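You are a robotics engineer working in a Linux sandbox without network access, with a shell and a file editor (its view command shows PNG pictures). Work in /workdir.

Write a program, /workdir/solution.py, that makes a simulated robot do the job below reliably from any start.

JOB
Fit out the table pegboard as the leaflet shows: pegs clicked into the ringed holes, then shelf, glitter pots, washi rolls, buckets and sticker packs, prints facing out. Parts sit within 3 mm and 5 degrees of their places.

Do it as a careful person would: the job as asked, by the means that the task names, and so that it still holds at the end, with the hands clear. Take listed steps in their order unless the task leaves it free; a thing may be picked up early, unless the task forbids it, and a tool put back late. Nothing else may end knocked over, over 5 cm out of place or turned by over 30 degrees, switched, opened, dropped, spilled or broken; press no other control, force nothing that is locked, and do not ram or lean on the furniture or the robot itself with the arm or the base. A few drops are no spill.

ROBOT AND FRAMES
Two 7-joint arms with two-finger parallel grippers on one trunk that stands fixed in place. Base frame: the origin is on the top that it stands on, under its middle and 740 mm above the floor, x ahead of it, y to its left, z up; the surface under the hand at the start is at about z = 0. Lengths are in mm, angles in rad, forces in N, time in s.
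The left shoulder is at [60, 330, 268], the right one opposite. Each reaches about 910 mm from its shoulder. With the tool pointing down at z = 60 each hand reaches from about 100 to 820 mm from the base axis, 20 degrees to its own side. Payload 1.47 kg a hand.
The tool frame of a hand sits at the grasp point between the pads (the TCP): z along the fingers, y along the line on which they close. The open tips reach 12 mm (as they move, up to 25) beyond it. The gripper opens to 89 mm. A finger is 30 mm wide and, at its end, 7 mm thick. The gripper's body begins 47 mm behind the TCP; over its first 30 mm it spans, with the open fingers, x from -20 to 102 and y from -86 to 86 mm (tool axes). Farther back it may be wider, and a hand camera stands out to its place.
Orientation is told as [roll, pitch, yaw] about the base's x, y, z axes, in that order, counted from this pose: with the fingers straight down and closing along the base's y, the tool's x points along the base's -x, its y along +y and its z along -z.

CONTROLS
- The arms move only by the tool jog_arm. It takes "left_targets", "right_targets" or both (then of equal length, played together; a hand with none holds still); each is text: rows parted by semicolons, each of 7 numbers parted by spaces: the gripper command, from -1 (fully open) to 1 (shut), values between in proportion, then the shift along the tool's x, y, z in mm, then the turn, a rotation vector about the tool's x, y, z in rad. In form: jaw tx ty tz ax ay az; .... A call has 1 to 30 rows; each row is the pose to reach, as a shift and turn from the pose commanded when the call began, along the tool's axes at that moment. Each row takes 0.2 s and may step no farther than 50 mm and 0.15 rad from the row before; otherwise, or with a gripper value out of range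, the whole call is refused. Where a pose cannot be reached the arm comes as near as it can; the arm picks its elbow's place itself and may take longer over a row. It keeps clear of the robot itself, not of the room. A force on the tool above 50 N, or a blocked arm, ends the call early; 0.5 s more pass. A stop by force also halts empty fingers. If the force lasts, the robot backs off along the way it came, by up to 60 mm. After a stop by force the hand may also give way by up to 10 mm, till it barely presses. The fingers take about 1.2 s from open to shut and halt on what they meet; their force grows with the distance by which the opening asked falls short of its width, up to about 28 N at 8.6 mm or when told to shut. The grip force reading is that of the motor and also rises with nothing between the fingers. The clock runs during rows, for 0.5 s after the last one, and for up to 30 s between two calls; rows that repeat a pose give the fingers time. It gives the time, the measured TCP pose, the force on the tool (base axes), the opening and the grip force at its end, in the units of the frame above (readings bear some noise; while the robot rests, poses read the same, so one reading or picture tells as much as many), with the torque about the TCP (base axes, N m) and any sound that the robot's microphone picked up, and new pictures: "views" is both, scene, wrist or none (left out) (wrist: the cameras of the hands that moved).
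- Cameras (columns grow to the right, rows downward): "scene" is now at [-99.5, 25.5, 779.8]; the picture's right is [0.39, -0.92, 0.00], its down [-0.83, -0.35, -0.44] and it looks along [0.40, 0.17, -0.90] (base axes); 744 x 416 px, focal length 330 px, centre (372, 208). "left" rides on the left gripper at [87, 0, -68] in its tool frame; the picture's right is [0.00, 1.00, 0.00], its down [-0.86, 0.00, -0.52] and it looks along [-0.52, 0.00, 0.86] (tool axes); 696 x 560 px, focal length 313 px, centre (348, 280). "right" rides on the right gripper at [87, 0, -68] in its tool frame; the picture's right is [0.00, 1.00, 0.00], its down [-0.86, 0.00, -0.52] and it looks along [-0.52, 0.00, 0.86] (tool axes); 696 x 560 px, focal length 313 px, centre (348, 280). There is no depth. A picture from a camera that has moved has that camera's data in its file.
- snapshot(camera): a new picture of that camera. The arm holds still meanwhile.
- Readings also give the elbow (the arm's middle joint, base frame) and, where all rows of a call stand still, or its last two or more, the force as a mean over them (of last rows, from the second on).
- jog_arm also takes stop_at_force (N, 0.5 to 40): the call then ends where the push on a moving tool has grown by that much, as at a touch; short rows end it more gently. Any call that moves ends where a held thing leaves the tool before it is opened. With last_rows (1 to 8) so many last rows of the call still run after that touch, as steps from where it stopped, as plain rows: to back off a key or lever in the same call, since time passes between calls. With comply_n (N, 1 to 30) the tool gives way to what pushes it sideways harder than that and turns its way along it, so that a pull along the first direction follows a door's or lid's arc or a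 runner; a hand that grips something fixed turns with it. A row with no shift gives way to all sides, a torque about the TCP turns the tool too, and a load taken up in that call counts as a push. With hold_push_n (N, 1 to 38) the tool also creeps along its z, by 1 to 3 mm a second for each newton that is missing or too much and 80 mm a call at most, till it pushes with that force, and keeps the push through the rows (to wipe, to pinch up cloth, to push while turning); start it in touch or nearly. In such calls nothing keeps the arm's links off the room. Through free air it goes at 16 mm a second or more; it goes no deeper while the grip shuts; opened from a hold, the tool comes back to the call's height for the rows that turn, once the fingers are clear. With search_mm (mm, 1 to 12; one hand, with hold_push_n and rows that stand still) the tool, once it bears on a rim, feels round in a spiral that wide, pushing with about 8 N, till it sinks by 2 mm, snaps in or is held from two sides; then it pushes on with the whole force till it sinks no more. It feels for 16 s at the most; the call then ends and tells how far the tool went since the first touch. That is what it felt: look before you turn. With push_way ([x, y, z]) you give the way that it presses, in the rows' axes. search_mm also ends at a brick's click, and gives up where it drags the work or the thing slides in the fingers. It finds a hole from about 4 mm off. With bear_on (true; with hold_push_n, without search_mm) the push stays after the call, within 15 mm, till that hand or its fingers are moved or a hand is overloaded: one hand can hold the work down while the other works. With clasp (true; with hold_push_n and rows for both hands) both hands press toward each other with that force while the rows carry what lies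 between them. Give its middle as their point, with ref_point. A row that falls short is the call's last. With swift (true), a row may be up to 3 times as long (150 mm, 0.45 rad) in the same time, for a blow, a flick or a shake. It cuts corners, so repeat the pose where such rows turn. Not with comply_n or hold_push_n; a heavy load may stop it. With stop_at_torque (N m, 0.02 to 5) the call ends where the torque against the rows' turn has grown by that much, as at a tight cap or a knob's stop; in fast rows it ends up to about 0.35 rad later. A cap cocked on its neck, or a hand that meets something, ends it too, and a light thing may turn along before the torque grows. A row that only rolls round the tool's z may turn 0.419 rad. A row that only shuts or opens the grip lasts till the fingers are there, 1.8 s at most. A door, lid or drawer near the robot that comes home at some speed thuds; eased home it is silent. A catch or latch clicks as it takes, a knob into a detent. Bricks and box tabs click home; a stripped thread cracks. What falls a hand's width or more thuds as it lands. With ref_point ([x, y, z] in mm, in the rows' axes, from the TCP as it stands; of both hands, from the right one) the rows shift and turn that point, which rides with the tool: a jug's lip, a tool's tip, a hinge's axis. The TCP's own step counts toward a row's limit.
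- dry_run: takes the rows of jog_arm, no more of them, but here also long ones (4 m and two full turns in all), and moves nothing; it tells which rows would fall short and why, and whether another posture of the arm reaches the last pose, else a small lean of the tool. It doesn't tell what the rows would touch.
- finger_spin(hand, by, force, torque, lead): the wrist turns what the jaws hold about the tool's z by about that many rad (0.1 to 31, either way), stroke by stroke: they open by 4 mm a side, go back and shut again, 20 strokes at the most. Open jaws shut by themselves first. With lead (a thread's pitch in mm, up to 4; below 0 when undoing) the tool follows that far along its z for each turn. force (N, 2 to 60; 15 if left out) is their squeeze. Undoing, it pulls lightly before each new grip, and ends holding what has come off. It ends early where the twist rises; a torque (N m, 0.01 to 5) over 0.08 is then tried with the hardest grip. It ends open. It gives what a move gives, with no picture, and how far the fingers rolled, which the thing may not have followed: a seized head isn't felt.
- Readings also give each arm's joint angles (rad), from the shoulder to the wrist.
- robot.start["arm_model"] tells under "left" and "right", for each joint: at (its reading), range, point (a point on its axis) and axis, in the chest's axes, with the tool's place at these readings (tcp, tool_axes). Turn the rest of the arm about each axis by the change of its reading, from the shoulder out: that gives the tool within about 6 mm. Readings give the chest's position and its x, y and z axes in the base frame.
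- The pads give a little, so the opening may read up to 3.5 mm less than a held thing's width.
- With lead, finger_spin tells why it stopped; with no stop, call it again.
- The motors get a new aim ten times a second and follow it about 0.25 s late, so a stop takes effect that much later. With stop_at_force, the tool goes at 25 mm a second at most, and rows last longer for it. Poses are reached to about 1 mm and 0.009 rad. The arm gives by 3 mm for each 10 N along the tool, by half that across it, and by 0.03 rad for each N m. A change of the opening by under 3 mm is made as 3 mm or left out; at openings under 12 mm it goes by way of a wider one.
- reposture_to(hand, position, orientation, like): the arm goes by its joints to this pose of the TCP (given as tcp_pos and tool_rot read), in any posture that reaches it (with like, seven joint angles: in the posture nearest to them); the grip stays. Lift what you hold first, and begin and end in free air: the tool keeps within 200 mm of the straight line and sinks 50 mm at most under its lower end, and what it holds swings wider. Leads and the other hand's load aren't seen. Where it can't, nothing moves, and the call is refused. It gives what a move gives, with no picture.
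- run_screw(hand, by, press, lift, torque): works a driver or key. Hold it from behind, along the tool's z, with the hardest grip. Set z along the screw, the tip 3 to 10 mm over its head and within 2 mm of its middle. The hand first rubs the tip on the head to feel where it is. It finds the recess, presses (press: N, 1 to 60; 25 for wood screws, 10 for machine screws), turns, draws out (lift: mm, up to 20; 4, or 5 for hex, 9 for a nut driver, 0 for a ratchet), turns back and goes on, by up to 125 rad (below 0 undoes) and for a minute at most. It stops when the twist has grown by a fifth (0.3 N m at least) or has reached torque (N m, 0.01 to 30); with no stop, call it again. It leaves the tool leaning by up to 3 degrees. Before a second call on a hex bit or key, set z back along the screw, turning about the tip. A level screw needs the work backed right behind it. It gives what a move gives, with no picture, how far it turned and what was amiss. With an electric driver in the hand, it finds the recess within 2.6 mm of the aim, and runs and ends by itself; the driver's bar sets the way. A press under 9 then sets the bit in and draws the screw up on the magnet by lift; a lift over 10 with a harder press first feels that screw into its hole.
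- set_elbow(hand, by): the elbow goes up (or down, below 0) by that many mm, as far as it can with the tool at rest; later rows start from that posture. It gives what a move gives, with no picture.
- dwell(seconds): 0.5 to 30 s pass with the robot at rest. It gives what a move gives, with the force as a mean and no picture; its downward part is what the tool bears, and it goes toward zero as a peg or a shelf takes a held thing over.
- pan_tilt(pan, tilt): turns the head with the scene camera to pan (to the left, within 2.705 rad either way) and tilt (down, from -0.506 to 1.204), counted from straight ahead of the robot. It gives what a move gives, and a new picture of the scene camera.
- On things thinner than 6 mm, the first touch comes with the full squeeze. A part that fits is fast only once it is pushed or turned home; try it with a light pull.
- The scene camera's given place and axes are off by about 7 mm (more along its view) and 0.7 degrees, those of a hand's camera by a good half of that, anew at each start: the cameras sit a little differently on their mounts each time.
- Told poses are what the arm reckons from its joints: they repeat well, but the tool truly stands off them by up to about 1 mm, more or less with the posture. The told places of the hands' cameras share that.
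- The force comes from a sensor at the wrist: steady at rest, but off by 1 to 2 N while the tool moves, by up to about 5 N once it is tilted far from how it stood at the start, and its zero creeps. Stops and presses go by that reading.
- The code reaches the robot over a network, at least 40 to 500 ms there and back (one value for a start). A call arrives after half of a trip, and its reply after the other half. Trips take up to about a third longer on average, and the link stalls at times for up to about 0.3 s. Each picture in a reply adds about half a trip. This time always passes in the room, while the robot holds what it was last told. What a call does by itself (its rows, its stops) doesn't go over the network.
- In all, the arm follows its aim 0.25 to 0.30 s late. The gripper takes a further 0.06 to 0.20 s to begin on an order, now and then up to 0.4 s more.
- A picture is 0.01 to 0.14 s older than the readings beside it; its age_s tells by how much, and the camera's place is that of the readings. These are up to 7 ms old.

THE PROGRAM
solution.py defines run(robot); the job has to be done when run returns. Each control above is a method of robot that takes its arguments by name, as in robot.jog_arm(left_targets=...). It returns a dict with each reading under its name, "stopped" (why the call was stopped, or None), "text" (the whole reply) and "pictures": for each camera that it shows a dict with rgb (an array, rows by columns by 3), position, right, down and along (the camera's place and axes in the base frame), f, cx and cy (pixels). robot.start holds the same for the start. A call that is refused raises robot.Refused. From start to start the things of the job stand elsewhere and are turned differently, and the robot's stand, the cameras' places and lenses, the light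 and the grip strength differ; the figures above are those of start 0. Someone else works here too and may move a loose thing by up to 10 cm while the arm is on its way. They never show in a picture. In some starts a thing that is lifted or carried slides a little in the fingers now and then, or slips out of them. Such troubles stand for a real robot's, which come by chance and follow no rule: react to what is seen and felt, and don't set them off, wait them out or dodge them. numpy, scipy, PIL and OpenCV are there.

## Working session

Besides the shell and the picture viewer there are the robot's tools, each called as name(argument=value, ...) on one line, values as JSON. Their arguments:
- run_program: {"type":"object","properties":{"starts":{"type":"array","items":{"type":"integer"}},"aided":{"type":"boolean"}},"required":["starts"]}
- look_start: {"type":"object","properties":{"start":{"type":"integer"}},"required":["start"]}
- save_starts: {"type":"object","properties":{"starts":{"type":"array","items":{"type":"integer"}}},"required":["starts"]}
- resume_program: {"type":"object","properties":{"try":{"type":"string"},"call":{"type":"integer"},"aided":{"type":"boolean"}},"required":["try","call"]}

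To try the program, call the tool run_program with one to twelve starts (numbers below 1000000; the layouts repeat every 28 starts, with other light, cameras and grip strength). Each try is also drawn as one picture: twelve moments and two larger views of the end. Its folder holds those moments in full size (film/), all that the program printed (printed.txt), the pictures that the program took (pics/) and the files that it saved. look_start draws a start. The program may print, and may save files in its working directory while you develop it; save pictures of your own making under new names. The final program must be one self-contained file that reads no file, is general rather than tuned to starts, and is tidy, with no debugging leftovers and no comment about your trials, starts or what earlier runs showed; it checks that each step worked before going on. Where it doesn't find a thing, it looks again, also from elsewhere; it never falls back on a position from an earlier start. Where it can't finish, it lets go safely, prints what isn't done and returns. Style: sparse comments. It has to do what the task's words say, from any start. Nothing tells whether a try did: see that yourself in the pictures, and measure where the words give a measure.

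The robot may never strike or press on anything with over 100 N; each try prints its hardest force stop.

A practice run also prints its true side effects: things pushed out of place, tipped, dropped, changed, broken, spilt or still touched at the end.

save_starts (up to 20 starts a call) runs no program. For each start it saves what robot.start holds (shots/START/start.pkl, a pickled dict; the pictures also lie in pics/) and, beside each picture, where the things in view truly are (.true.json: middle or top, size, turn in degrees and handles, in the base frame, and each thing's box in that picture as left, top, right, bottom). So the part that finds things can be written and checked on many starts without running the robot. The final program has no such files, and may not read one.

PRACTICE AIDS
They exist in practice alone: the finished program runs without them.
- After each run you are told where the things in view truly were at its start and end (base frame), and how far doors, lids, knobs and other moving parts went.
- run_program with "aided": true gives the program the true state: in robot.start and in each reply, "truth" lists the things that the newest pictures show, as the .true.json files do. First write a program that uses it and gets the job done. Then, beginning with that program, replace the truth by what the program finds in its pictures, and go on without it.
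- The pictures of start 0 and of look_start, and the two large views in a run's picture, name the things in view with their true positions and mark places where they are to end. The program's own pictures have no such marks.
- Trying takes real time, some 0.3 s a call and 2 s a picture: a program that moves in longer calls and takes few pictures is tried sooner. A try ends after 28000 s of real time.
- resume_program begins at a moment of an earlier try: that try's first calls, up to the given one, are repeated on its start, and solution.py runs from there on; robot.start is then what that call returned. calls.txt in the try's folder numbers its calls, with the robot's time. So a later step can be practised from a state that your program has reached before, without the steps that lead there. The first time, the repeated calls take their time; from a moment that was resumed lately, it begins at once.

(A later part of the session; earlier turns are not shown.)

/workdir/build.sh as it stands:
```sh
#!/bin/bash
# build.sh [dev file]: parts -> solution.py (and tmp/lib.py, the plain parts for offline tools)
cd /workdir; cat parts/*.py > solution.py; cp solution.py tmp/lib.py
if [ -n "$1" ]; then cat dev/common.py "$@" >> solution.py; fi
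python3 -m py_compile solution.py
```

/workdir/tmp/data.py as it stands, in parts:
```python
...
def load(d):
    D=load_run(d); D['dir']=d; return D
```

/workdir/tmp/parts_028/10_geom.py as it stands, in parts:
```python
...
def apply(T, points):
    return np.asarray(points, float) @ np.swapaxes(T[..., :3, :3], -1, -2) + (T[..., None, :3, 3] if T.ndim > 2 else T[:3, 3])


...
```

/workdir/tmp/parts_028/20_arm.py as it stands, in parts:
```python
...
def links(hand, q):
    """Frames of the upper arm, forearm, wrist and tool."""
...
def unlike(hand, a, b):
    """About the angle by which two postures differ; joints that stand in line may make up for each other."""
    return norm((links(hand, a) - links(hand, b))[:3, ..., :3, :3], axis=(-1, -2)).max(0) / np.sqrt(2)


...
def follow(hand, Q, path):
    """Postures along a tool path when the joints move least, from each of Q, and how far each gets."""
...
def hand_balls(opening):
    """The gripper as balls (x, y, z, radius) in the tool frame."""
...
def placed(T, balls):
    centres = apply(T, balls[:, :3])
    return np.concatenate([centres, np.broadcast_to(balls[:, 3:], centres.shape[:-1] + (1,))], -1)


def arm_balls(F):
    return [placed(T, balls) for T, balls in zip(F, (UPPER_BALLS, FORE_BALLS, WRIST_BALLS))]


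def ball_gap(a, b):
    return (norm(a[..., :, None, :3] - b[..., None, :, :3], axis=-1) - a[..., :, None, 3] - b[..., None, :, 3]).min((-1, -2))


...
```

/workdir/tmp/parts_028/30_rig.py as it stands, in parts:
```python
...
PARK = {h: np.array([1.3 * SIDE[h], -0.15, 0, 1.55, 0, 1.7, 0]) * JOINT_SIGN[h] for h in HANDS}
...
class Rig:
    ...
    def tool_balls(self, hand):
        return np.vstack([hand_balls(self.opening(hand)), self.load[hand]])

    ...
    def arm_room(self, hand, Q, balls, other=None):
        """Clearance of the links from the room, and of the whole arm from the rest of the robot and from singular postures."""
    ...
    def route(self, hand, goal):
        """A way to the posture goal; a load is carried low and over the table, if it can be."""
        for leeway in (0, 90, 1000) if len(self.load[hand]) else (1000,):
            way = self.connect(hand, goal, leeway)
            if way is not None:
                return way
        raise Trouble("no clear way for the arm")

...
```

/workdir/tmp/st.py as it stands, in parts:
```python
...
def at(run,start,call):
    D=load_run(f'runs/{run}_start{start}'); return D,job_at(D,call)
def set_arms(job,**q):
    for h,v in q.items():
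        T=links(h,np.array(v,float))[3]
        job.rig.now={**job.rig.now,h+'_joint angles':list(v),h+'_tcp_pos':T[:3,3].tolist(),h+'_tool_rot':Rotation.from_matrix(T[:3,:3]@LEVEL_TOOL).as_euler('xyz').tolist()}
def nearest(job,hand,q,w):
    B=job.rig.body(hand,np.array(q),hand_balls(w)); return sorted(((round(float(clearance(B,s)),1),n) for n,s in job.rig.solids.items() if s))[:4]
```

```bash
cd /workdir; cat parts/60_eyes.py; cat tmp/st.py; cat dev/j.py | head -80; cat tmp/lg.sh tmp/ed.py
```

```text
# ---------------------------------------------------------------- looking

SIGHT_TILT = turn(-X * 12 * DEG)
BOARD_SPREAD = np.array([8, 8, 4, 0.002, 0.002, 0.05])


def towards(azimuth, elevation):
    return heading(azimuth * DEG) * np.cos(elevation * DEG) + Z * np.sin(elevation * DEG)


class Eyes:
    """Takes pictures, and knows the board and how the hands' cameras truly sit."""

    def __init__(self, rig):
        self.rig = rig
        self.mount = dict.fromkeys(("scene", *HANDS), np.eye(4))
        self.white = dict.fromkeys(("scene", *HANDS))
        self.told = {}
        for hand in HANDS:
            picture = rig.now["pictures"][hand]
            self.told[hand] = inv(rig.tool(hand)) @ frame(picture["position"], picture["along"], np.array(picture["right"], float))
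        self.board, self.sightings = None, []

    def view(self, camera, picture=None):
        if picture is None:
            self.rig.come_to_rest()
            picture = self.rig.call("snapshot", camera=camera)["pictures"][camera]
        body = np.vstack([self.rig.body(hand, balls=hand_balls(self.rig.opening(hand))) for hand in HANDS])
        return View(picture, camera, self.mount[camera], self.white[camera], body)

    def aim(self, hand, target, eyes, costs=0.0, rolls=range(0, 360, 45), opening=None):
        """The easiest move that shows the target to the hand's camera from one of the given places."""
        paths, prices = [], []
        for eye, cost in zip(eyes, np.zeros(len(eyes)) + costs):
            upright = frame(eye, target - eye, np.cross(target - eye, Z + 0.01 * X))
            for roll in rolls:
                paths.append([upright @ turn(Z * roll * DEG) @ SIGHT_TILT @ inv(self.told[hand])])
                prices.append(cost)
        return self.rig.choose(hand, paths, hand_balls(opening or self.rig.opening(hand)), 25, costs=np.array(prices))

    def look(self, move, opening=0):
        if move is None:
            raise Trouble("no place to look from")
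        self.rig.travel(move.hand, move.first, move.path[0])
        if self.rig.opening(move.hand) < opening - 10:
            self.rig.jog(move.hand, opening=opening)
        return self.view(move.hand)

    def look_from(self, target, elevations, distance=340.0, azimuths=range(0, 360, 30), hands=None, unlike=()):
        """A picture of a spot by the hand that is nearer to it: unhindered, from a side unlike some views', best from the first elevation."""
        rig, options = self.rig, list(itertools.product(azimuths, elevations))
        ways = np.array([towards(*option) for option in options])
        spots = target + np.vstack([10 * Z, 10 * Z + 25 * ring_of(4)])
        hidden = cast(spots[:, None], ways, rig.room(("floors", "unknown")) + TRUNK + list(COLUMN.values()))
        costs = abs(elevations[0] - np.array(options)[:, 1]) / 20 + 6 * ((hidden > 0) & (hidden < distance)).mean(0)
        for view in unlike:
            costs += 25 * np.maximum(ways @ unit(view.pose[:3, 3] - target) - 0.75, 0)
        for hand in hands or sorted(HANDS, key=lambda h: norm(SHOULDER[h] - target) - 120 * rig.parked(OTHER[h])):
            try:
                rig.make_way(hand)
                return self.look(self.aim(hand, target, target + ways * distance, costs, opening=FULL_OPEN), FULL_OPEN)
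            except Trouble:
                continue
        return None

    def look_beside(self, hand):
        """A second picture from a short way to the side, for depth."""
        rig, tool = self.rig, self.rig.tool(hand)
        sides = sorted((1, -1), key=lambda s: s * tool[0, 1])
        for side, (aside, up) in itertools.product(sides, ((80, 0), (80, 35), (55, 0), (55, 50))):
            T = shift(up * Z) @ tool @ shift(side * aside * Y)
            if rig.hand_room(line([tool, T])[2:], rig.tool_balls(hand)).min() > 10 and rig.can_follow(hand, [T]):
                rig.jog(hand, [T])
                view = self.view(hand)
                rig.jog(hand, [tool])
                return view
        return None

    def look_across(self, hand, points, hiders):
        """A picture, by the other hand, of points that lie at this hand's fingers."""
        rig, target = self.rig, points.mean(0)
        ways = np.array([towards(a, e) for a in range(116, 245, 16) for e in (12, 26, 40, 54, 68)])
        rays = columns((points[:, None] + ways[:, None, None] * np.r_[8:60:7, 60:230:20][:, None]).reshape(-1, 3), 0)
        rays = rays.reshape(len(ways), len(points), -1, 4)
        body = rig.body(hand, balls=hand_balls(rig.opening(hand)))
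        hidden = np.array([np.minimum(ball_gap(some, body) - 3, clearance(some, hiders)) < 0 for some in rays]).mean(1)
        costs = 5 * hidden + 5 * np.maximum(0.65 - abs(ways @ rig.tool(hand)[:3, 1]), 0)
        nearness = ways @ unit(SHOULDER[OTHER[hand]] - target)
        for chosen in (costs < costs.min() + 3, (hidden < 0.6) & (nearness > np.median(nearness)), hidden < 0.6):
            options = list(itertools.product(np.flatnonzero(chosen), (230, 320, 430)))
            try:
                if options:
                    return self.look(self.aim(OTHER[hand], target, [target + ways[n] * d for n, d in options], [costs[n] + d / 120 for n, d in options]))
            except Trouble:
                continue
        return None

    def put_board(self, pose):
        self.board = pose
        self.rig.over_table = apply(pose, OVER_TABLE)
        self.rig.solids["board"], self.rig.solids["feet"] = BOARD.at(pose)[:1], BOARD.at(pose)[1:]
        self.rig.solids["surroundings"] = [(pose @ T, half, False) for T, half, _ in (BACK_WALL, LEAFLET, CLOTHES)]

    def find_board(self):
        seeds = spread_over(np.arange(440, 700, 8), np.arange(-400, 600, 8), [LOWEST_ROW], np.array([-8, 0, 8]) * DEG)
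        picture = self.rig.now["pictures"]["scene"]
        for pan in (0.0, 0.4, -0.4, None):
            likely, pose = locate(BOARD_AFAR, "yellow", seeds, [self.view("scene", picture)], BOARD_SPREAD)[0]
            if likely > 0.4:
                pose[2, 3] = LOWEST_ROW
                return self.put_board(pose)
            if pan is None:
                raise Trouble("the pegboard was not found")
            picture = self.rig.call("pan_tilt", pan=pan, tilt=1.0)["pictures"]["scene"]

    def sight(self, view, guess=None, hiders=()):
        """Where a hand's view shows the board. Each good sighting betters the board's pose and the cameras' mounts."""
        guess = self.board if guess is None else guess
        holes = apply(guess, HOLES)
        seen = view.sees(holes) & (unit(holes - view.pose[:3, 3]) @ guess[:3, 0] > 0.25) & ~view.covered(holes, hiders)
        if seen.sum() < 5:
            return None
        pose = fit(BOARD, guess, [view], (3, 3, 3, 0.01, 0.01, 0.01), guess, (3, 2, 1.2, 0.8, 0.8), hiders)
        if likeness(BOARD, None, pose[None], [view], True, hiders)[0] < 0.45:
            return None
        in_camera = inv(view.pose) @ pose
        focus = np.average(HOLES[seen], 0, norm(holes[seen] - view.pose[:3, 3], axis=1) ** -4)
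        self.sightings.append((view.camera, view.told, in_camera, focus))
        self.calibrate()
        view.pose = view.told @ self.mount[view.camera]
        return view.pose @ in_camera

    def anchor(self, view, hiders):
        """Sets a view right by the board that it shows; returns what takes true poses to those that its arm tells."""
        board = self.sight(view, hiders=hiders)
        error = np.eye(4) if board is None else board @ inv(self.board)
        view.pose = inv(error) @ view.pose
        return error

    def calibrate(self):
        start = shift((*self.board[:2, 3], LOWEST_ROW))
        sigma = np.r_[200, 200, 0.3, 0.0005, 0.0005, 0.1, np.tile([2.5, 2.5, 3.5, 0.005, 0.005, 0.005], 2)]

        def unpack(x):
            board, left, right = map(nudge, (x * sigma).reshape(3, 6))
            return start @ board, {"left": left, "right": right}

        def misses(x):
            board, mount = unpack(x)
            errors = np.array([inv(board) @ told @ mount[hand] @ in_camera for hand, told, in_camera, _ in self.sightings])
            shifts = [apply(error, focus) - focus for error, (*_, focus) in zip(errors, self.sightings)]
            return np.r_[np.ravel(shifts) / 0.6, rotvec_of(errors).ravel() / 0.002, x]

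        board, mount = unpack(least_squares(misses, np.zeros(18), loss="soft_l1", f_scale=2, x_scale="jac", ftol=1e-4).x)
        self.put_board(board)
        self.mount.update(mount)

    def study_board(self, hand):
        """Looks at the board from unlike poses, and takes white from its stripes."""
        target = apply(self.board, hole(3, 1.4))
        target[1] += np.clip(SHOULDER[hand][1] - target[1], -90, 90)
        shades, views = [], []
        for azimuth, elevation, rolls in ((215, 25, (-70, -90)), (180, 40, (0, 180)), (145, 25, (70, 90)), (180, 25, (0, 45, -45)), (180, 55, (0, 180))):
            options = list(itertools.product((0, 15, -15, 30, -30, 50, -50), (0, 15, 30), (260, 330, 420)))
            eyes = [target + towards(azimuth + a, elevation + e) * d for a, e, d in options]
            costs = [abs(a) / 15 + e / 20 + (d - 260) / 100 for a, e, d in options]
            try:
                view = self.look(self.aim(hand, target, eyes, costs, rolls))
            except Trouble:
                continue
            seeds = self.board @ spread_over(np.arange(-28, 29, 4), np.arange(-168, 169, 4), (-5, 0, 5), [0])
            pose = self.sight(view, locate(BOARD, None, seeds, [view], (4, 4, 4, 0.01, 0.01, 0.02))[0][1])
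            if pose is not None:
                views.append(view.sketch())
                spots = apply(pose, BOARD.patches["white"][:, :3])
                shades.append(sample(view.rgb, view.pixels(apply(inv(view.pose), spots[view.sees(spots)]))))
            if len(shades) == 3:
                break
        if not shades:
            raise Trouble(f"the {hand} camera does not see the pegboard")
        self.white[hand] = np.median(np.vstack(shades), 0)
        return views
from dbg import *
def job_at(D,call):
    st=D['states'][max(c for c in D['states'] if c<=call)]
    class R: start=dict([s for s in D['shots'] if s['call']<=max(st['calls'],1)][-1]['now'])
    Eyes.__init__=lambda s,r:setattr(s,'rig',r)
    job=Job(R); s=job.stock; e=job.eyes; e.mount=st['mount']; e.white=st['white']; e.told=st['told']; e.sightings=st['sightings']; e.put_board(st['board']); job.rig.asked=st['asked']
    for t,d in zip([*s.trays,*s.parts],st['things']): t.__dict__.update(d)
    for t,d in zip([*s.trays,*s.parts],st['things']): s.note(t,d['pose'])
    if st['hold']: job.keep(st['hold'][0],[p for p in s.parts if p.name==st['hold'][1]][0],Grasp(*st['hold'][2]))
    job.planner.failed=list(st['failed']); job.P={p.name:p for p in s.parts}
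    return job
def at(run,start,call):
    D=load_run(f'runs/{run}_start{start}'); return D,job_at(D,call)
def set_arms(job,**q):
    for h,v in q.items():
        T=links(h,np.array(v,float))[3]
        job.rig.now={**job.rig.now,h+'_joint angles':list(v),h+'_tcp_pos':T[:3,3].tolist(),h+'_tool_rot':Rotation.from_matrix(T[:3,:3]@LEVEL_TOOL).as_euler('xyz').tolist()}
def nearest(job,hand,q,w):
    B=job.rig.body(hand,np.array(q),hand_balls(w)); return sorted(((round(float(clearance(B,s)),1),n) for n,s in job.rig.solids.items() if s))[:4]
VERBOSE=False
import traceback as _tb, os as _os
def true_of(rig,part,near):
    key={PEG:'peg',POT:str(part.colour)+' glitter',ROLL:str(part.colour)+' dotted',BUCKET:str(part.colour)+' mini',PACK:part.name.split()[0]+' sticker',SHELF:'shelf'}.get(part.kind,'zzz')
    ts=[t for t in getattr(rig,'truths',[]) if key in t['name']]
    return min(ts,key=lambda t:norm(np.array(t['centre'])-near[:3,3])) if ts else None
def vs(rig,part,pose):
    if pose is None: return 'nopose'
    t=true_of(rig,part,pose)
    return 'no truth' if not t else '-' if part.kind is PEG and norm(pose[:3,3]-t['centre'])>25 else f"est-true {(pose[:3,3]-t['centre']).round(1)} yaw {t['yaw']:.0f} tilt {t['tilt']}"
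def say(*a):
    LOG.write('>>> '+' '.join(map(str,a))+'\n'); LOG.flush()
ATTRS=('pose','last_seen','socket','fallen','hung','done','misses','mends','searches','slides','troubles','doubted')
def state(job):
    s=job.stock
    return dict(calls=job.rig.calls,mount=dict(job.eyes.mount),white=dict(job.eyes.white),sightings=list(job.eyes.sightings),board=job.eyes.board,told=job.eyes.told,asked=dict(job.rig.asked),
        failed=list(job.planner.failed),things=[{a:getattr(t,a) for a in ATTRS} for t in [*s.trays,*s.parts]],
        hold=job.hold and (job.hold.hand,job.hold.part.name,tuple(job.hold.grasp)))
STATES={}
def restore(job,st):
    s=job.stock; e=job.eyes; e.mount=st['mount']; e.white=st['white']; e.told=st['told']; e.sightings=st['sightings']; e.put_board(st['board']); job.rig.asked=st['asked']; job.planner.failed=st['failed']
    for t,d in zip([*s.trays,*s.parts],st['things']): t.__dict__.update(d)
    for t,d in zip([*s.trays,*s.parts],st['things']): s.note(t,d['pose'])
    if st['hold']: job.keep(st['hold'][0],[p for p in s.parts if p.name==st['hold'][1]][0],Grasp(*st['hold'][2]))
def wrap_method(cls,name,after=None,before=None):
    f=getattr(cls,name)
    def g(self,*a,**k):
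        b=before(self,*a,**k) if before else None
        r=f(self,*a,**k)
        if after: after(self,b,r,*a,**k)
        return r
    setattr(cls,name,g)
def six(T): return np.r_[T[:3,3],rotvec_of(T)/DEG].round(1)
def mark(views,**k):
    for v in views: SHOTS[v.n].setdefault('marks',[]).append({**k,'views':[u.n for u in views],'poses':[u.pose for u in views]})
def vn(views): return 'v'+','.join(f'{v.n}{v.camera[0]}' for v in views)
LAST=[0]
_relocate=relocate
def relocate(*a,**k):
    r=_relocate(*a,**k); LAST[0]=r[0]; return r
_locate=locate
def locate(*a,**k):
    r=_locate(*a,**k); LAST[0]=r[0][0] if r else 0; return r
def lk(j,p,pose,v): return likeness(p.kind,p.colour,pose[None],v,True,j.stock.hiders(p))[0]
wrap_method(Stock,'confirm',before=lambda s,p,v:p.pose,after=lambda s,b,r,p,v:(say(f'  confirm {vn(v)} {r} L{LAST[0]:.2f} moved',(p.pose[:3,3]-b[:3,3]).round(1),vs(s.rig,p,p.pose)),mark(v,what='confirm',name=p.name,pose=p.pose,prior=b)))
wrap_method(Stock,'find',before=lambda s,t,*a:t.pose,after=lambda s,b,r,t,v,*a:(say(f'  find {t.name} {vn(v)} {r} L{LAST[0]:.2f}',None if t.pose is None else six(t.pose),'was',None if b is None else b[:3,3].round(),vs(s.rig,t,t.pose)),r and mark(v,what='find',name=t.name,pose=t.pose)))
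wrap_method(Stock,'seek',before=lambda s,t:say(f'  SEEK {t.name} #{s.rig.calls} fallen {t.fallen} near',t.last_seen))
wrap_method(Job,'measure',before=lambda j,v,e:(j.hold.grasp.pose,inv(e)@j.held_pose()),after=lambda j,b,r,v,e:(say(f'  measure {vn(v)} L{lk(j,j.hold.part,inv(e)@j.held_pose(),v):.2f} slide',six(inv(j.hold.grasp.pose)@b[0])[[0,2,4]] if 0 else np.r_[(inv(j.hold.grasp.pose)-inv(b[0]))[:3,3],rotvec_of(inv(j.hold.grasp.pose)@b[0])/DEG].round(1),'arm',(apply(e,b[1][:3,3])-b[1][:3,3]).round(1),'w',j.rig.opening(j.hold.hand),vs(j.rig,j.hold.part,inv(e)@j.held_pose())),mark(v,what='measure',name=j.hold.part.name,pose=inv(e)@j.held_pose(),prior=b[1],tool=inv(e)@j.rig.tool(j.hold.hand))))
wrap_method(Job,'slid',after=lambda j,b,r,v,e:(say(f'  slid {vn([v])} {r} L{LAST[0]:.2f} arm',(apply(e,j.held_pose()[:3,3])-j.held_pose()[:3,3]).round(1),vs(j.rig,j.hold.part,inv(e)@j.held_pose())),mark([v],what='slid',name=j.hold.part.name,pose=inv(e)@j.held_pose())))
wrap_method(Job,'peck',before=lambda j,h,*g:j.rig.calls,after=lambda j,b,r,h,*g:say('  peck',(j.rig.calls-b-2)//2,(j.rig.tool(h)[:3,3]-g[-1][:3,3]).round(1),j.rig.force(h)))
wrap_method(Job,'check',before=lambda j,p,v:p.pose,after=lambda j,b,r,p,v:(say(f'  check {p.name} {vn(v)} {r} L{LAST[0]:.2f} done {p.done} off',np.r_[(p.pose-j.stock.goal(p))[:3,3],rotvec_of(p.pose@inv(j.stock.goal(p)))/DEG].round(1),vs(j.rig,p,p.pose)),mark(v,what='check',name=p.name,pose=p.pose,prior=b)))
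wrap_method(Job,'feel',after=lambda j,b,r,h,path,*a:r and say(f'  feel stopped #{j.rig.calls}',str(j.rig.now['stopped'])[:70],(j.rig.tool(h)[:3,3]-path[-1][:3,3]).round(1),j.rig.force(h)))
wrap_method(Job,'seat',before=lambda j,*a:j.rig.clicks,after=lambda j,b,r,h,_,g:say('  seat',j.rig.clicks-b,(j.rig.tool(h)[:3,3]-g[:3,3]).round(1),j.rig.force(h)))
wrap_method(Job,'press',after=lambda j,b,r,p,pl:say('  press',p.done,p.hung))
def _adv(j,p):
    STATES[j.rig.calls]=state(j); return _time.process_time()
wrap_method(Job,'advance',before=_adv)
gi=lambda p,g:next((f'{n}{i}' for n,l in (('g',p.kind.grasps),('p',p.kind.pinches)) for i,x in enumerate(l) if x is g),'?')
def hs(H,l): return f"{l.merit:.2f}"+(f" {l.pose[:3,3].round()} {vs(H.stock.rig,H.part,l.pose)}" if l.merit else '')
wrap_method(Hunt,'search',after=lambda H,b,l,spot,v:say(f'   search {spot[:2].round()} {vn(v)}',hs(H,l)))
wrap_method(Hunt,'verify',after=lambda H,b,r,spot:say(f'   verify {r.merit:.2f}',None if r.pose is None else six(r.pose)))
wrap_method(Hunt,'run',before=lambda H:(_time.process_time(),H.stock.rig.now['time']),after=lambda H,b,r:say(f"   hunt cpu {_time.process_time()-b[0]:.0f} t {H.stock.rig.now['time']-b[1]:.0f} found {r is not None}"))
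def _poses(s,*a): return {t.name:t.pose for t in (*s.trays,*s.parts) if t.socket is None}
def _rev(s,b,r,v,*a):
    for t in (*s.trays,*s.parts):
        p=b.get(t.name)
        if p is not None and t.pose is not None and gap(p,t.kind.aligned(t.pose,p) if t in s.parts else t.pose)[0]>3: say(f'  review {t.name} {vn(v)} moved',(t.pose-p)[:3,3].round(),vs(s.rig,t,t.pose))
wrap_method(Stock,'review',before=_poses,after=_rev)
for _n in ('pick','mend','press'): wrap_method(Job,_n,before=lambda j,p,pl,_n=_n:say(f"{_n} {p.name} t{j.rig.now['time']:.0f} #{j.rig.calls} {pl.hand} cost {pl.cost:.1f} {gi(p,pl.grasp)}"))
for _n in ('place','hand_over','set_down'): wrap_method(Job,_n,before=lambda j,m,_n=_n:say(f" {_n} t{j.rig.now['time']:.0f} #{j.rig.calls} cost {m.cost:.1f}"))
_init=Trouble.__init__
def _tr(self,*a):
    _init(self,*a); say('  !trouble',str(a[0])[:150],_tb.extract_stack()[-2].name)
Trouble.__init__=_tr
wrap_method(Job,'recover',before=lambda j:j.hold,after=lambda j,b,r:b and not j.hold and say(f'  DROP {b.part.name} #{j.rig.calls} at',b.part.last_seen.round(),'hung',b.part.hung))
wrap_method(Stock,'survey',after=lambda s,b,r:say('survey',s.rig.now['time'],s.eyes.board[:3,3],[t.name for t in s.missing()]))
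wrap_method(Job,'inspect',before=lambda j:say(f"inspect t{j.rig.now['time']:.0f} #{j.rig.calls}"))
JOBS=[]
wrap_method(Job,'__init__',after=lambda j,b,r,robot:JOBS.append(j))
if 'RESUME' in globals():
#!/bin/bash
# lg.sh run start 'from-regex' lines
grep '>>>' runs/$1_start$2/log.txt | cut -c5- | sed -n "/$3/,\$p" | head -${4:-20} | sed -E 's/\[ +/[/g; s/ +/ /g; s/\. /  /g; s/ +/ /g; s/ \]/]/g' | cut -c1-${5:-170}
def sub(f,a,b,n=1):
    s=open(f).read(); assert s.count(a)>=1,(f,a); open(f,'w').write(s.replace(a,b,n))
def between(f,a,b,new):
    s=open(f).read(); i=s.index(a); j=s.index(b,i) if b else len(s); open(f,'w').write(s[:i]+new+s[j:])
G,A,R,H,K,V,E,S,U,P,J=('/workdir/parts/'+n+'.py' for n in '10_geom 20_arm 30_rig 40_shapes 45_kinds 50_sight 60_eyes 70_stock 75_hunt 80_plan 90_job'.split())
```

```bash
cd /workdir; ls runs/ | tail -30; ls runs/028* | head; 
```

```text
026_start113
026_start115
026_start118
026_start119
026_start121
026_start123
026_start124
026_start126
026_start128
026_start133
027_start141
027_start144
027_start145
027_start147
027_start150
027_start152
027_start155
027_start158
027_start161
027_start165
028_start169
028_start171
028_start174
028_start182
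028_start185
028_start188
028_start190
028_start193
028_start194
028_start195
runs/028_start169:
calls.txt
film
film.png
log.txt
pics
printed.txt
shots.pkl
solution.py
```

```bash
cd /workdir; grep -n 'leant\|blocked' runs/028_*/log.txt runs/027_*/log.txt runs/026_*/log.txt | cut -c1-330 | head -20
```

```text
runs/028_start174/log.txt:616:#490 jog_arm {'right_targets': 9} t=1135.5 ['the right upper arm leant on something, up to 24 N'] r:[215.8, -149.4, 243.7] F[5.3, 17.5, -0.1] w16.0 q[-1.021, -0.775, 1.253, 2.194, 0.585, 2.168, -1.091]
runs/028_start174/log.txt:617:#491 jog_arm {'right_targets': 2} t=1136.7 ['the right upper arm leant on something, up to 17 N'] r:[212.7, -143.6, 239.7] F[-0.1, -0.4, 0.2] w15.2 q[-1.035, -0.744, 1.251, 2.227, 0.637, 2.169, -1.091]
runs/028_start182/log.txt:876:#726 jog_arm {'left_targets': 30} t=1582.0 ['the left forearm leant on something, up to 19 N'] l:[361.3, 504.1, 314.2] F[0.5, -2.0, -4.0] w69.8 q[0.031, 0.534, 0.084, 2.285, -1.333, 2.503, 2.688]
runs/028_start182/log.txt:877:#727 jog_arm {'left_targets': 30} t=1584.4 ['the left forearm leant on something, up to 54 N', 'hardest press of base, trunk or arm so far: 52 N', 'stops so far: 1', 'stopped in row 9 (left hand): the arm was blocked (forearm on something outside); the commanded pose is now the measured one'] l:[510
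runs/028_start182/log.txt:878:>>>   !trouble the left arm did not get through (stopped in row 9 (left hand): the arm was blocked (forearm on something outside); the commanded pose is now the meas expect
runs/028_start182/log.txt:879:#728 jog_arm {'right_targets': 27} t=1590.4 ['the left forearm leant on something, up to 10 N', 'hardest press of base, trunk or arm so far: 52 N', 'stops so far: 1'] r:[171.7, -733.7, 456.8] F[-0.8, -0.2, -1.3] w56.5 q[-1.103, -0.15, -0.171, 1.548, -0.028, 1.702, 2.047]
runs/028_start182/log.txt:880:#729 jog_arm {'left_targets': 30} t=1591.5 ['the left forearm leant on something, up to 54 N', 'hardest press of base, trunk or arm so far: 52 N', 'stops so far: 2', 'stopped in row 3 (left hand): the arm was blocked (forearm on something outside); the commanded pose is now the measured one'] l:[493
runs/028_start182/log.txt:881:>>>   !trouble the left arm did not get through (stopped in row 3 (left hand): the arm was blocked (forearm on something outside); the commanded pose is now the meas expect
runs/027_start158/log.txt:628:#477 jog_arm {'right_targets': 7, 'stop_at_force': 4} t=1208.6 ['the right forearm leant on something, up to 16 N'] r:[450.7, -277.0, 52.9] F[0.9, -1.0, 0.4] w0.0 q[-1.176, 0.552, 1.412, 2.47, -1.134, 0.918, -0.894]
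runs/027_start158/log.txt:629:#478 jog_arm {'right_targets': 2, 'stop_at_force': 4} t=1209.6 ['the right forearm leant on something, up to 26 N'] r:[450.5, -278.2, 48.7] F[0.9, -1.1, 0.3] w0.0 q[-1.168, 0.557, 1.391, 2.468, -1.141, 0.909, -0.885]
runs/027_start158/log.txt:630:#479 jog_arm {'right_targets': 18, 'hold_push_n': 4, 'push_way': [0.2551472590634734, 0.0019338031230297509, 0.9669002723124441]} t=1213.9 ['the right forearm leant on something, up to 45 N', 'hardest press of base, trunk or arm so far: 44 N'] r:[445.1, -231.4, 34.8] F[0.8, -2.2, 3.3] w0.0 q[-0.951,
```

```bash
cd /workdir; grep -n -B14 -A12 'leant' runs/028_start182/log.txt | cut -c1-330 | head -60
```

```text
862-#714 jog_arm {'left_targets': 6, 'stop_at_force': 6.0} t=1561.3 [] l:[515.3, -128.5, 125.8] F[1.9, 0.4, -3.7] w50.4 q[0.346, 0.745, 0.829, 1.92, -2.011, 1.319, 2.283]
863-#715 jog_arm {'left_targets': 2, 'stop_at_force': 6.0} t=1562.3 [] l:[519.3, -129.6, 126.3] F[2.1, 0.4, -3.7] w50.4 q[0.346, 0.75, 0.824, 1.908, -2.014, 1.314, 2.276]
864-#716 jog_arm {'left_targets': 2, 'stop_at_force': 4} t=1563.4 [] l:[518.7, -129.4, 118.7] F[2.1, 0.3, -3.5] w50.4 q[0.353, 0.763, 0.812, 1.913, -2.039, 1.318, 2.295]
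865-#717 jog_arm {'left_targets': 2, 'stop_at_force': 4} t=1564.4 [] l:[519.6, -128.6, 114.7] F[1.9, 0.2, -2.7] w50.4 q[0.356, 0.771, 0.808, 1.904, -2.032, 1.319, 2.295]
866-#718 jog_arm {'left_targets': 3} t=1566.0 [] l:[519.6, -128.7, 114.7] F[1.9, 0.4, -3.5] w69.8 q[0.356, 0.771, 0.808, 1.904, -2.032, 1.319, 2.295]
867-#719 jog_arm {'left_targets': 6} t=1567.8 [] l:[454.6, -129.2, 141.0] F[2.4, 0.5, -3.2] w69.8 q[0.368, 0.663, 0.909, 2.032, -1.916, 1.405, 2.327]
868-#720 dwell {'seconds': 0.5} t=1568.8 [] 
869-#721 dwell {'seconds': 0.5} t=1569.9 [] 
870-#722 snapshot {'camera': 'left'} t=None ['taken'] 
871-#723 jog_arm {'right_targets': 9} t=1572.7 [] r:[491.8, -236.2, 219.6] F[-1.0, 0.0, -0.9] w56.5 q[-0.586, -0.229, 0.442, 2.482, 1.236, 1.03, 2.025]
872-#724 dwell {'seconds': 0.5} t=1573.8 [] 
873-#725 snapshot {'camera': 'right'} t=None ['taken'] 
874->>>   check red bucket v99l,100r True L0.76 done True off [ 1.3  0.6 -0.   1.2 -0.3  1.1] est-true [-0.2  1.7  0.4] yaw -89 tilt 1
875->>> pick star pack t1574 #725 right cost 2.8 g8
876:#726 jog_arm {'left_targets': 30} t=1582.0 ['the left forearm leant on something, up to 19 N'] l:[361.3, 504.1, 314.2] F[0.5, -2.0, -4.0] w69.8 q[0.031, 0.534, 0.084, 2.285, -1.333, 2.503, 2.688]
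877:#727 jog_arm {'left_targets': 30} t=1584.4 ['the left forearm leant on something, up to 54 N', 'hardest press of base, trunk or arm so far: 52 N', 'stops so far: 1', 'stopped in row 9 (left hand): the arm was blocked (forearm on something outside); the commanded pose is now the measured one'] l:[510.1, 547.4, 297.5] F[1.2, -
878->>>   !trouble the left arm did not get through (stopped in row 9 (left hand): the arm was blocked (forearm on something outside); the commanded pose is now the meas expect
879:#728 jog_arm {'right_targets': 27} t=1590.4 ['the left forearm leant on something, up to 10 N', 'hardest press of base, trunk or arm so far: 52 N', 'stops so far: 1'] r:[171.7, -733.7, 456.8] F[-0.8, -0.2, -1.3] w56.5 q[-1.103, -0.15, -0.171, 1.548, -0.028, 1.702, 2.047]
880:#729 jog_arm {'left_targets': 30} t=1591.5 ['the left forearm leant on something, up to 54 N', 'hardest press of base, trunk or arm so far: 52 N', 'stops so far: 2', 'stopped in row 3 (left hand): the arm was blocked (forearm on something outside); the commanded pose is now the measured one'] l:[493.7, 563.9, 295.8] F[1.3, -
881->>>   !trouble the left arm did not get through (stopped in row 3 (left hand): the arm was blocked (forearm on something outside); the commanded pose is now the meas expect
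882-#730 dwell {'seconds': 1.0} t=1593.1 ['hardest press of base, trunk or arm so far: 52 N', 'stops so far: 2'] 
883->>> pick star pack t1593 #730 right cost 2.8 g0
884-#731 jog_arm {'left_targets': 30} t=1599.9 ['hardest press of base, trunk or arm so far: 52 N', 'stops so far: 2'] l:[172.0, 734.7, 456.4] F[0.1, 0.6, 0.5] w69.8 q[-0.756, -0.157, -0.471, 1.536, -0.075, 1.712, 2.264]
885-#732 jog_arm {'left_targets': 2} t=1600.9 ['hardest press of base, trunk or arm so far: 52 N', 'stops so far: 2'] l:[171.9, 734.8, 456.5] F[0.2, 0.4, 0.5] w69.8 q[-0.756, -0.157, -0.471, 1.536, -0.077, 1.712, 2.264]
886-#733 jog_arm {'right_targets': 1} t=1602.5 ['hardest press of base, trunk or arm so far: 52 N', 'stops so far: 2'] r:[171.9, -733.7, 456.6] F[-0.8, -0.3, -1.0] w16.6 q[-1.103, -0.15, -0.171, 1.548, -0.026, 1.702, 2.047]
887-#734 jog_arm {'right_targets': 23} t=1607.7 ['hardest press of base, trunk or arm so far: 52 N', 'stops so far: 2'] r:[465.5, -271.7, 186.4] F[-0.8, -0.6, -0.9] w16.6 q[-0.351, -0.058, 0.48, 2.199, 0.04, 1.126, 1.7]
888-#735 dwell {'seconds': 0.5} t=1608.8 ['hardest press of base, trunk or arm so far: 52 N', 'stops so far: 2'] 
889-#736 snapshot {'camera': 'right'} t=None ['taken'] 
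890-#737 jog_arm {'right_targets': 5} t=1610.5 ['hardest press of base, trunk or arm so far: 52 N', 'stops so far: 2'] r:[386.5, -270.1, 197.0] F[-0.7, -0.5, -0.9] w16.6 q[-0.367, -0.375, 0.497, 2.436, 0.195, 1.178, 1.593]
891-#738 dwell {'seconds': 0.5} t=1611.6 ['hardest press of base, trunk or arm so far: 52 N', 'stops so far: 2'] 
892-#739 snapshot {'camera': 'right'} t=None ['taken'] 
```

```bash
cd /workdir; ./build.sh dev/j.py; cat > tmp/a1.py <<'E'
from st import *
D,job=at('028',182,725)
rig=job.rig
ql=[0.368, 0.663, 0.909, 2.032, -1.916, 1.405, 2.327]; qr=[-0.586, -0.229, 0.442, 2.482, 1.236, 1.03, 2.025]
set_arms(job,left=ql,right=qr); rig.now['left_opening']=69.8; rig.now['right_opening']=56.5
print(job.eyes.board[:3,3])
for q in ([0.031, 0.534, 0.084, 2.285, -1.333, 2.503, 2.688],):
    print(nearest(job,'left',q,69.8), rig.arm_room('left',np.array([q]),hand_balls(70)))
    print(links('left',np.array(q))[:,:3,3].round())
goal=np.r_[PARK['left'][:6], np.clip(ql[6],-2.2,2.2)]
for seed in range(3):
    rig.random=np.random.default_rng(seed)
    way=rig.route('left',goal); path=links('left',way)[3]
    track,ok=(v[0] for v in follow('left',np.array(ql)[None],path))
    print(len(way),'stray',unlike('left',track,way).round(2)[::4],'room',rig.arm_room('left',track,hand_balls(70)).round()[::4], ok.all())
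E
cd tmp; OMP_NUM_THREADS=1 timeout 300 python a1.py; cd ..; grep -n '^#72[67] ' runs/028_start182/log.txt | cut -c1-700; sed -n '726,728p' runs/028_start182/calls.txt | cut -c1-300
```

```text
876:#726 jog_arm {'left_targets': 30} t=1582.0 ['the left forearm leant on something, up to 19 N'] l:[361.3, 504.1, 314.2] F[0.5, -2.0, -4.0] w69.8 q[0.031, 0.534, 0.084, 2.285, -1.333, 2.503, 2.688]
877:#727 jog_arm {'left_targets': 30} t=1584.4 ['the left forearm leant on something, up to 54 N', 'hardest press of base, trunk or arm so far: 52 N', 'stops so far: 1', 'stopped in row 9 (left hand): the arm was blocked (forearm on something outside); the commanded pose is now the measured one'] l:[510.1, 547.4, 297.5] F[1.2, -1.7, -4.6] w69.8 q[0.003, 0.553, 0.01, 2.276, -1.993, 2.199, 2.395]
726 1582.0 s jog_arm
727 1584.4 s jog_arm
728 1590.4 s jog_armTraceback (most recent call last):
  File "/workdir/tmp/a1.py", line 2, in <module>
    D,job=at('028',182,725)
          ~~^^^^^^^^^^^^^^^
  File "/workdir/tmp/st.py", line 13, in at
    D=load_run(f'runs/{run}_start{start}'); return D,job_at(D,call)
  File "/workdir/tmp/dbg.py", line 22, in load_run
    D=pickle.load(open(d+'/shots.pkl','rb'))
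                  ~~~~^^^^^^^^^^^^^^^^^^^^^
FileNotFoundError: [Errno 2] No such file or directory: 'runs/028_start182/shots.pkl'
```

```bash
cd /workdir; cat dev/common.py; sed -n 80,120p dev/j.py; sed -n '600,618p' runs/028_start174/log.txt | cut -c1-260
```

```text
# ================= dev helpers
import time as _time, pickle as _pickle
np.set_printoptions(suppress=True, precision=2, linewidth=170)
def truth(rig, name, near=None):
    ts = [t for t in rig.truths if name in t['name']]
    return ts if near is None else min(ts, key=lambda t: norm(np.array(t['centre']) - near))
LOG=open('log.txt','w')
_call = Rig.call
def _logged(self, control, **a):
    try:
        r = _call(self, control, **a)
    except Trouble as e:
        LOG.write(f'!! {e} {a}\n'); raise
    if 'truth' in r and r['truth']:
        self.truths = r['truth']['things'] if isinstance(r['truth'], dict) else r['truth']
    self.calls = getattr(self, 'calls', 0) + 1
    notes=[l for l in r.get('text','').split('\n') if not l.startswith(('time','left_','right_','chest','head pan','truth','left joints','right joints')) and l.strip()]
    LOG.write(f"#{self.calls} {control} { {k:(v if 'targets' not in k else v.count(';')+1) for k,v in a.items()} } t={r.get('time')} {notes} "+' '.join(f"{h[0]}:{r[h+'_tcp_pos']} F{r[h+'_contact_force']} w{r[h+'_opening']} q{r[h+'_joint angles']}" for h in HANDS if 'time' in r and (h==a.get('hand') or h+'_targets' in a))+'\n'); LOG.flush()
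    h = a.get('hand') or ('left' if 'left_targets' in a else 'right' if 'right_targets' in a else None)
    if h and VERBOSE and 'time' in r:
        extra = {k: v for k, v in r.items() if k not in self.robot.start and k not in ('truth', 'pictures') and 'allow a turn' not in k}
        dq = np.round(abs(self.joints(h) - a['like']).max(), 2) if 'like' in a else ''
        print(f"   #{self.calls} {r['time']:.0f}s {control[:4]} {h[0]} {r[h+'_tcp_pos']} F{r[h+'_contact_force']} w{r[h+'_opening']} g{r[h+'_grasp_force']} {dq} {r['stopped'] or ''} {extra or ''}")
    return r
Rig.call = _logged
VERBOSE = True
SHOTS=[]
_view=Eyes.view
def _kept(self,camera,picture=None):
    v=_view(self,camera,picture); r=self.rig
    v.n=len(SHOTS)
    SHOTS.append(dict(camera=camera,told=v.told,f=v.f,centre=v.centre,now={k:x for k,x in r.now.items() if k not in('pictures','truth','text')},truth=getattr(r,'truths',None),call=getattr(r,'calls',0),tag=TAG[0]))
    return v
TAG=['']
Eyes.view=_kept
def dump(eyes,**more): _pickle.dump(dict(shots=SHOTS,mount=eyes.mount,white=eyes.white,board=eyes.board,told=eyes.told,**more),open('shots.pkl','wb'))


_expect=Rig.expect
def _exp(self,hand,T):
    try: _expect(self,hand,T)
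    except Trouble as e:
        print('   !!',e,np.round(gap(self.tool(hand),T),3),'call',self.calls)
        raise
Rig.expect=_exp
Rig.calls=0
if 'RESUME' in globals():
    def _i(self,rig): self.rig=rig
    Eyes.__init__=_i
    def _s(self):
        job=JOBS[0]; job.rig.calls=RESUME['calls']; job.rig.call('dwell',seconds=0.5); restore(job,RESUME)
        if job.hold: job.work_on(job.hold.part,False)
    Stock.survey=_s
_run=run
def run(robot):
    try: _run(robot)
    except Exception: print(_tb.format_exc()[-1200:]); say(_tb.format_exc())
    finally:
        j=JOBS[0]; say('END',j.rig.now['time'],'cpu',round(_time.process_time()),'rss',__import__('resource').getrusage(0).ru_maxrss//1024,'board',j.eyes.board[:3,3].round(1),[p.name for p in j.stock.parts if not p.done]); dump(j.eyes,states=STATES)
wrap_method(Rig,'connect',before=lambda r,*a:_time.process_time(),after=lambda r,b,w,h,g,l:(w is None or _time.process_time()-b>6) and say(f'  connect {h} leeway {l} ok {w is not None} cpu {_time.process_time()-b:.0f}'))
CAP=3600
def _cap(j,p):
    if j.rig.now['time']>CAP: raise RuntimeError('time cap')
wrap_method(Job,'advance',before=_cap)

wrap_method(Job,'slide',before=lambda j,p,m:(say(f"slide {p.name} t{j.rig.now['time']:.0f} #{j.rig.calls} {m.hand} cost {m.cost:.1f} from",p.pose[:3,3].round(),'by',(m.path[2]-m.path[1])[:3,3].round(),'tool z',m.path[1][:3,2].round(2),vs(j.rig,p,p.pose))))
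#476 jog_arm {'right_targets': 6} t=1105.5 [] r:[400.3, -194.5, 243.8] F[-0.5, -0.1, 0.2] w33.6 q[-2.091, -0.632, 1.63, 2.485, 1.508, 2.323, -1.127]
#477 dwell {'seconds': 0.5} t=1106.7 [] 
#478 snapshot {'camera': 'left'} t=None ['taken'] 
#479 dwell {'seconds': 0.5} t=1108.3 [] 
#480 snapshot {'camera': 'right'} t=None ['taken'] 
>>>   measure v80l,81r L0.71 slide [-0.4 -0.3  0.4  0.1  0.1  0.1] arm [0. 0. 0.] w 15.2 est-true [-0.3 -1.1 -0.3] yaw 180 tilt 0
#481 jog_arm {'right_targets': 7, 'stop_at_force': 6.0} t=1113.3 [] r:[399.0, -125.5, 244.4] F[-0.4, -0.3, 0.0] w33.6 q[-1.78, -0.607, 1.55, 2.576, 1.707, 2.204, -1.026]
#482 jog_arm {'right_targets': 2, 'stop_at_force': 6.0} t=1114.4 [] r:[400.1, -121.3, 243.1] F[-0.3, -0.2, 0.0] w33.6 q[-1.785, -0.602, 1.573, 2.574, 1.723, 2.199, -1.019]
#483 jog_arm {'right_targets': 3} t=1116.4 [] r:[400.2, -121.3, 243.2] F[-0.3, -0.1, 0.9] w15.2 q[-1.784, -0.602, 1.571, 2.574, 1.723, 2.199, -1.019]
#484 jog_arm {'left_targets': 3} t=1118.1 [] l:[340.6, -61.0, 243.7] F[0.8, 0.8, -0.4] w34.4 q[-0.138, -0.063, 0.668, 2.642, 2.053, 1.326, 2.07]
#485 jog_arm {'left_targets': 5} t=1119.8 [] l:[340.5, 9.5, 243.6] F[0.6, 0.7, -0.1] w34.4 q[-0.307, -0.175, 0.599, 2.751, 1.866, 1.501, 2.11]
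>>>  place t1120 #485 cost 2.3
#486 jog_arm {'left_targets': 30} t=1126.8 [] l:[311.4, 650.0, 398.1] F[0.8, 0.8, 0.2] w34.4 q[-0.93, -0.154, -0.117, 1.724, 0.239, 1.662, 2.135]
#487 jog_arm {'left_targets': 8} t=1129.1 [] l:[172.6, 733.8, 456.0] F[1.0, 0.8, 0.0] w34.4 q[-1.138, -0.147, -0.141, 1.546, -0.017, 1.702, 2.128]
#488 jog_arm {'right_targets': 8} t=1131.8 [] r:[279.4, -71.9, 239.6] F[-0.4, -0.2, 0.2] w14.8 q[-1.368, -0.78, 1.342, 2.374, 1.264, 2.29, -0.988]
#489 reposture_to {'hand': 'right', 'position': [279.58395686392254, -72.22570552905563, 239.31301972540217], 'orientation': [-1.1958187168348333, -0.15986672678525116, -2.5036546191464204], 'like': [-1.3222669516391727, -0.6337404790814123, 1.3473381027027695
#490 jog_arm {'right_targets': 9} t=1135.5 ['the right upper arm leant on something, up to 24 N'] r:[215.8, -149.4, 243.7] F[5.3, 17.5, -0.1] w16.0 q[-1.021, -0.775, 1.253, 2.194, 0.585, 2.168, -1.091]
#491 jog_arm {'right_targets': 2} t=1136.7 ['the right upper arm leant on something, up to 17 N'] r:[212.7, -143.6, 239.7] F[-0.1, -0.4, 0.2] w15.2 q[-1.035, -0.744, 1.251, 2.227, 0.637, 2.169, -1.091]
>>>   !trouble the right hand touched something glide
```

```bash
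cd /workdir; OMP_NUM_THREADS=1 timeout 300 python tmp/a1.py; cat > tmp/a2.py <<'E'
from st import *
D,job=at('028',174,488)
rig=job.rig
print(job.hold.part.name, job.hold.hand)
set_arms(job,left=[-1.138, -0.147, -0.141, 1.546, -0.017, 1.702, 2.128],right=[-1.368, -0.78, 1.342, 2.374, 1.264, 2.29, -0.988]); rig.now['right_opening']=15; rig.now['left_opening']=34
for q in ([-1.368, -0.78, 1.342, 2.374, 1.264, 2.29, -0.988],[-1.021, -0.775, 1.253, 2.194, 0.585, 2.168, -1.091],[-1.035, -0.744, 1.251, 2.227, 0.637, 2.169, -1.091]):
    F=links('right',np.array(q)); up,fo,wr=arm_balls(F)
    print(rig.arm_room('right',np.array([q]),rig.tool_balls('right')), ball_gap(placed(F[3],rig.load['right']),up), ball_gap(placed(F[3],rig.load['right'][::2]),up), F[:,:3,3].round(), apply(F[3],rig.load['right'][:,:3]).min(0).round(),apply(F[3],rig.load['right'][:,:3]).max(0).round())
E
OMP_NUM_THREADS=1 timeout 300 python tmp/a2.py; sed -n '619,660p' runs/028_start174/log.txt | grep '>>>' | cut -c1-200
```

```text
[574.56  81.1  100.35]
[(14.3, 'peg 6'), (22.0, 'shelf'), (40.2, 'gold pot'), (40.8, 'peg 1')] [14.32]
[[ 60. 330. 268.]
 [254. 320. 494.]
 [434. 288. 194.]
 [361. 504. 314.]]
44 stray [0.01 0.03 0.05 0.01 0.01 0.01 0.01 0.01 0.01 0.01 0.  ] room [37. 47. 17. 10. 23. 35. 46. 54. 60. 64. 65.] True
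61 stray [0.   0.   0.03 0.04 0.03 0.02 0.02 0.01 0.01 0.   0.   0.   0.01 0.02 0.03 0.04] room [44. 27. 54. 48. 47. 50. 53. 56. 59. 62. 64. 65. 66. 66. 66. 64.] True
41 stray [0.02 0.09 0.14 0.16 0.11 0.05 0.   0.02 0.03 0.03 0.02] room [47. 24. 38. 30. 25. 31. 42. 51. 58. 62. 64.] True
shelf right
[8.6] 133.51565823571048 133.51565823571048 [[  60. -330.  268.]
 [  70. -126.  485.]
 [ 387. -248.  395.]
 [ 279.  -72.  240.]] [ 156. -136.  202.] [319.  -3. 254.]
[12.13] 59.28232788048601 64.01979552041462 [[  60. -330.  268.]
 [   2. -139.  489.]
 [ 351. -122.  462.]
 [ 216. -150.  244.]] [ 136. -250.  177.] [ 235. -104.  294.]
[17.38] 60.08568406013106 63.64353748659997 [[  60. -330.  268.]
 [   8. -144.  495.]
 [ 357. -139.  454.]
 [ 213. -144.  240.]] [ 129. -242.  176.] [232. -96. 284.]
>>>   !trouble the right hand touched something fail
>>>  set_down t1138 #492 cost 2.6
>>>   !trouble reposture_to was refused: it found no way there; nothing moved call
>>>   !trouble reposture_to was refused: it found no way there; nothing moved call
```

```bash
cd /workdir; grep -c 'would meet' runs/028_*/log.txt runs/027_*/log.txt; grep -n 'would meet' runs/028_start182/log.txt | cut -c1-420 | head -8
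```

```text
runs/028_start169/log.txt:14
runs/028_start171/log.txt:1
runs/028_start174/log.txt:0
runs/028_start182/log.txt:14
runs/028_start185/log.txt:0
runs/028_start188/log.txt:0
runs/028_start190/log.txt:0
runs/028_start193/log.txt:0
runs/028_start194/log.txt:0
runs/028_start195/log.txt:0
runs/027_start141/log.txt:0
runs/027_start144/log.txt:0
runs/027_start145/log.txt:0
runs/027_start147/log.txt:0
runs/027_start150/log.txt:0
runs/027_start152/log.txt:1
runs/027_start155/log.txt:17
runs/027_start158/log.txt:0
runs/027_start161/log.txt:2
runs/027_start165/log.txt:1
604:#500 jog_arm {'right_targets': 12} t=1101.0 ['right hand out of reach, approached as far as the arm can: row 6 (row 6: the arm would meet the other arm; short by 21.0 mm and 0.052 rad)'] r:[455.3, 97.7, 343.2] F[0.0, -0.4, -1.1] w33.8 q[-0.007, 0.159, 0.916, 1.689, -0.206, 1.044, -1.689]
606:#501 jog_arm {'right_targets': 6} t=1102.0 ['right hand out of reach, approached as far as the arm can: row 1 (row 1: the arm would meet the other arm; short by 22.0 mm and 0.052 rad)'] r:[455.2, 97.7, 343.3] F[-0.2, -0.3, -1.1] w33.8 q[-0.009, 0.157, 0.918, 1.691, -0.204, 1.042, -1.691]
608:#502 jog_arm {'right_targets': 7} t=1103.1 ['right hand out of reach, approached as far as the arm can: row 1 (row 1: the arm would meet the other arm; short by 27.0 mm and 0.07 rad)'] r:[455.3, 97.7, 343.3] F[-0.1, -0.5, -1.2] w33.8 q[-0.009, 0.157, 0.918, 1.691, -0.204, 1.042, -1.691]
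619:#510 jog_arm {'right_targets': 9} t=1125.8 ['right hand out of reach, approached as far as the arm can: row 6 (row 6: the arm would meet the other arm; short by 19.0 mm and 0.017 rad)'] r:[466.7, 133.0, 315.7] F[-0.1, -0.2, -0.9] w33.8 q[0.127, 0.194, 0.794, 1.777, -0.258, 0.791, -1.681]
625:#514 jog_arm {'right_targets': 30} t=1130.3 ['right hand out of reach, approached as far as the arm can: row 1 (row 1: the arm would meet the other arm; short by 21.0 mm and 0.0 rad)'] r:[459.5, 151.8, 303.9] F[0.0, -0.4, -0.8] w33.8 q[0.162, 0.241, 0.794, 1.768, -0.281, 0.764, -1.642]
640:#526 jog_arm {'right_targets': 30} t=1159.0 ['right hand out of reach, approached as far as the arm can: row 1 (row 1: the arm would meet the other arm; short by 22.0 mm and 0.0 rad)'] r:[458.3, 151.9, 301.6] F[-0.2, -0.3, -1.0] w33.8 q[0.213, 0.236, 0.738, 1.768, -0.264, 0.764, -1.656]
644:#528 jog_arm {'right_targets': 30} t=1162.5 ['right hand out of reach, approached as far as the arm can: row 1 (row 1: the arm would meet the other arm; short by 19.0 mm and 0.0 rad)'] r:[458.3, 151.9, 301.2] F[-0.3, -0.4, -1.0] w33.8 q[0.213, 0.236, 0.738, 1.768, -0.264, 0.764, -1.656]
661:#544 jog_arm {'right_targets': 9} t=1217.1 ['right hand out of reach, approached as far as the arm can: row 3 (row 3: the arm would meet the other arm; short by 8.0 mm and 0.017 rad)'] r:[476.6, 130.5, 353.4] F[-1.0, 0.3, -1.2] w33.8 q[0.108, 0.209, 0.817, 1.656, -0.239, 0.906, -1.676]
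```

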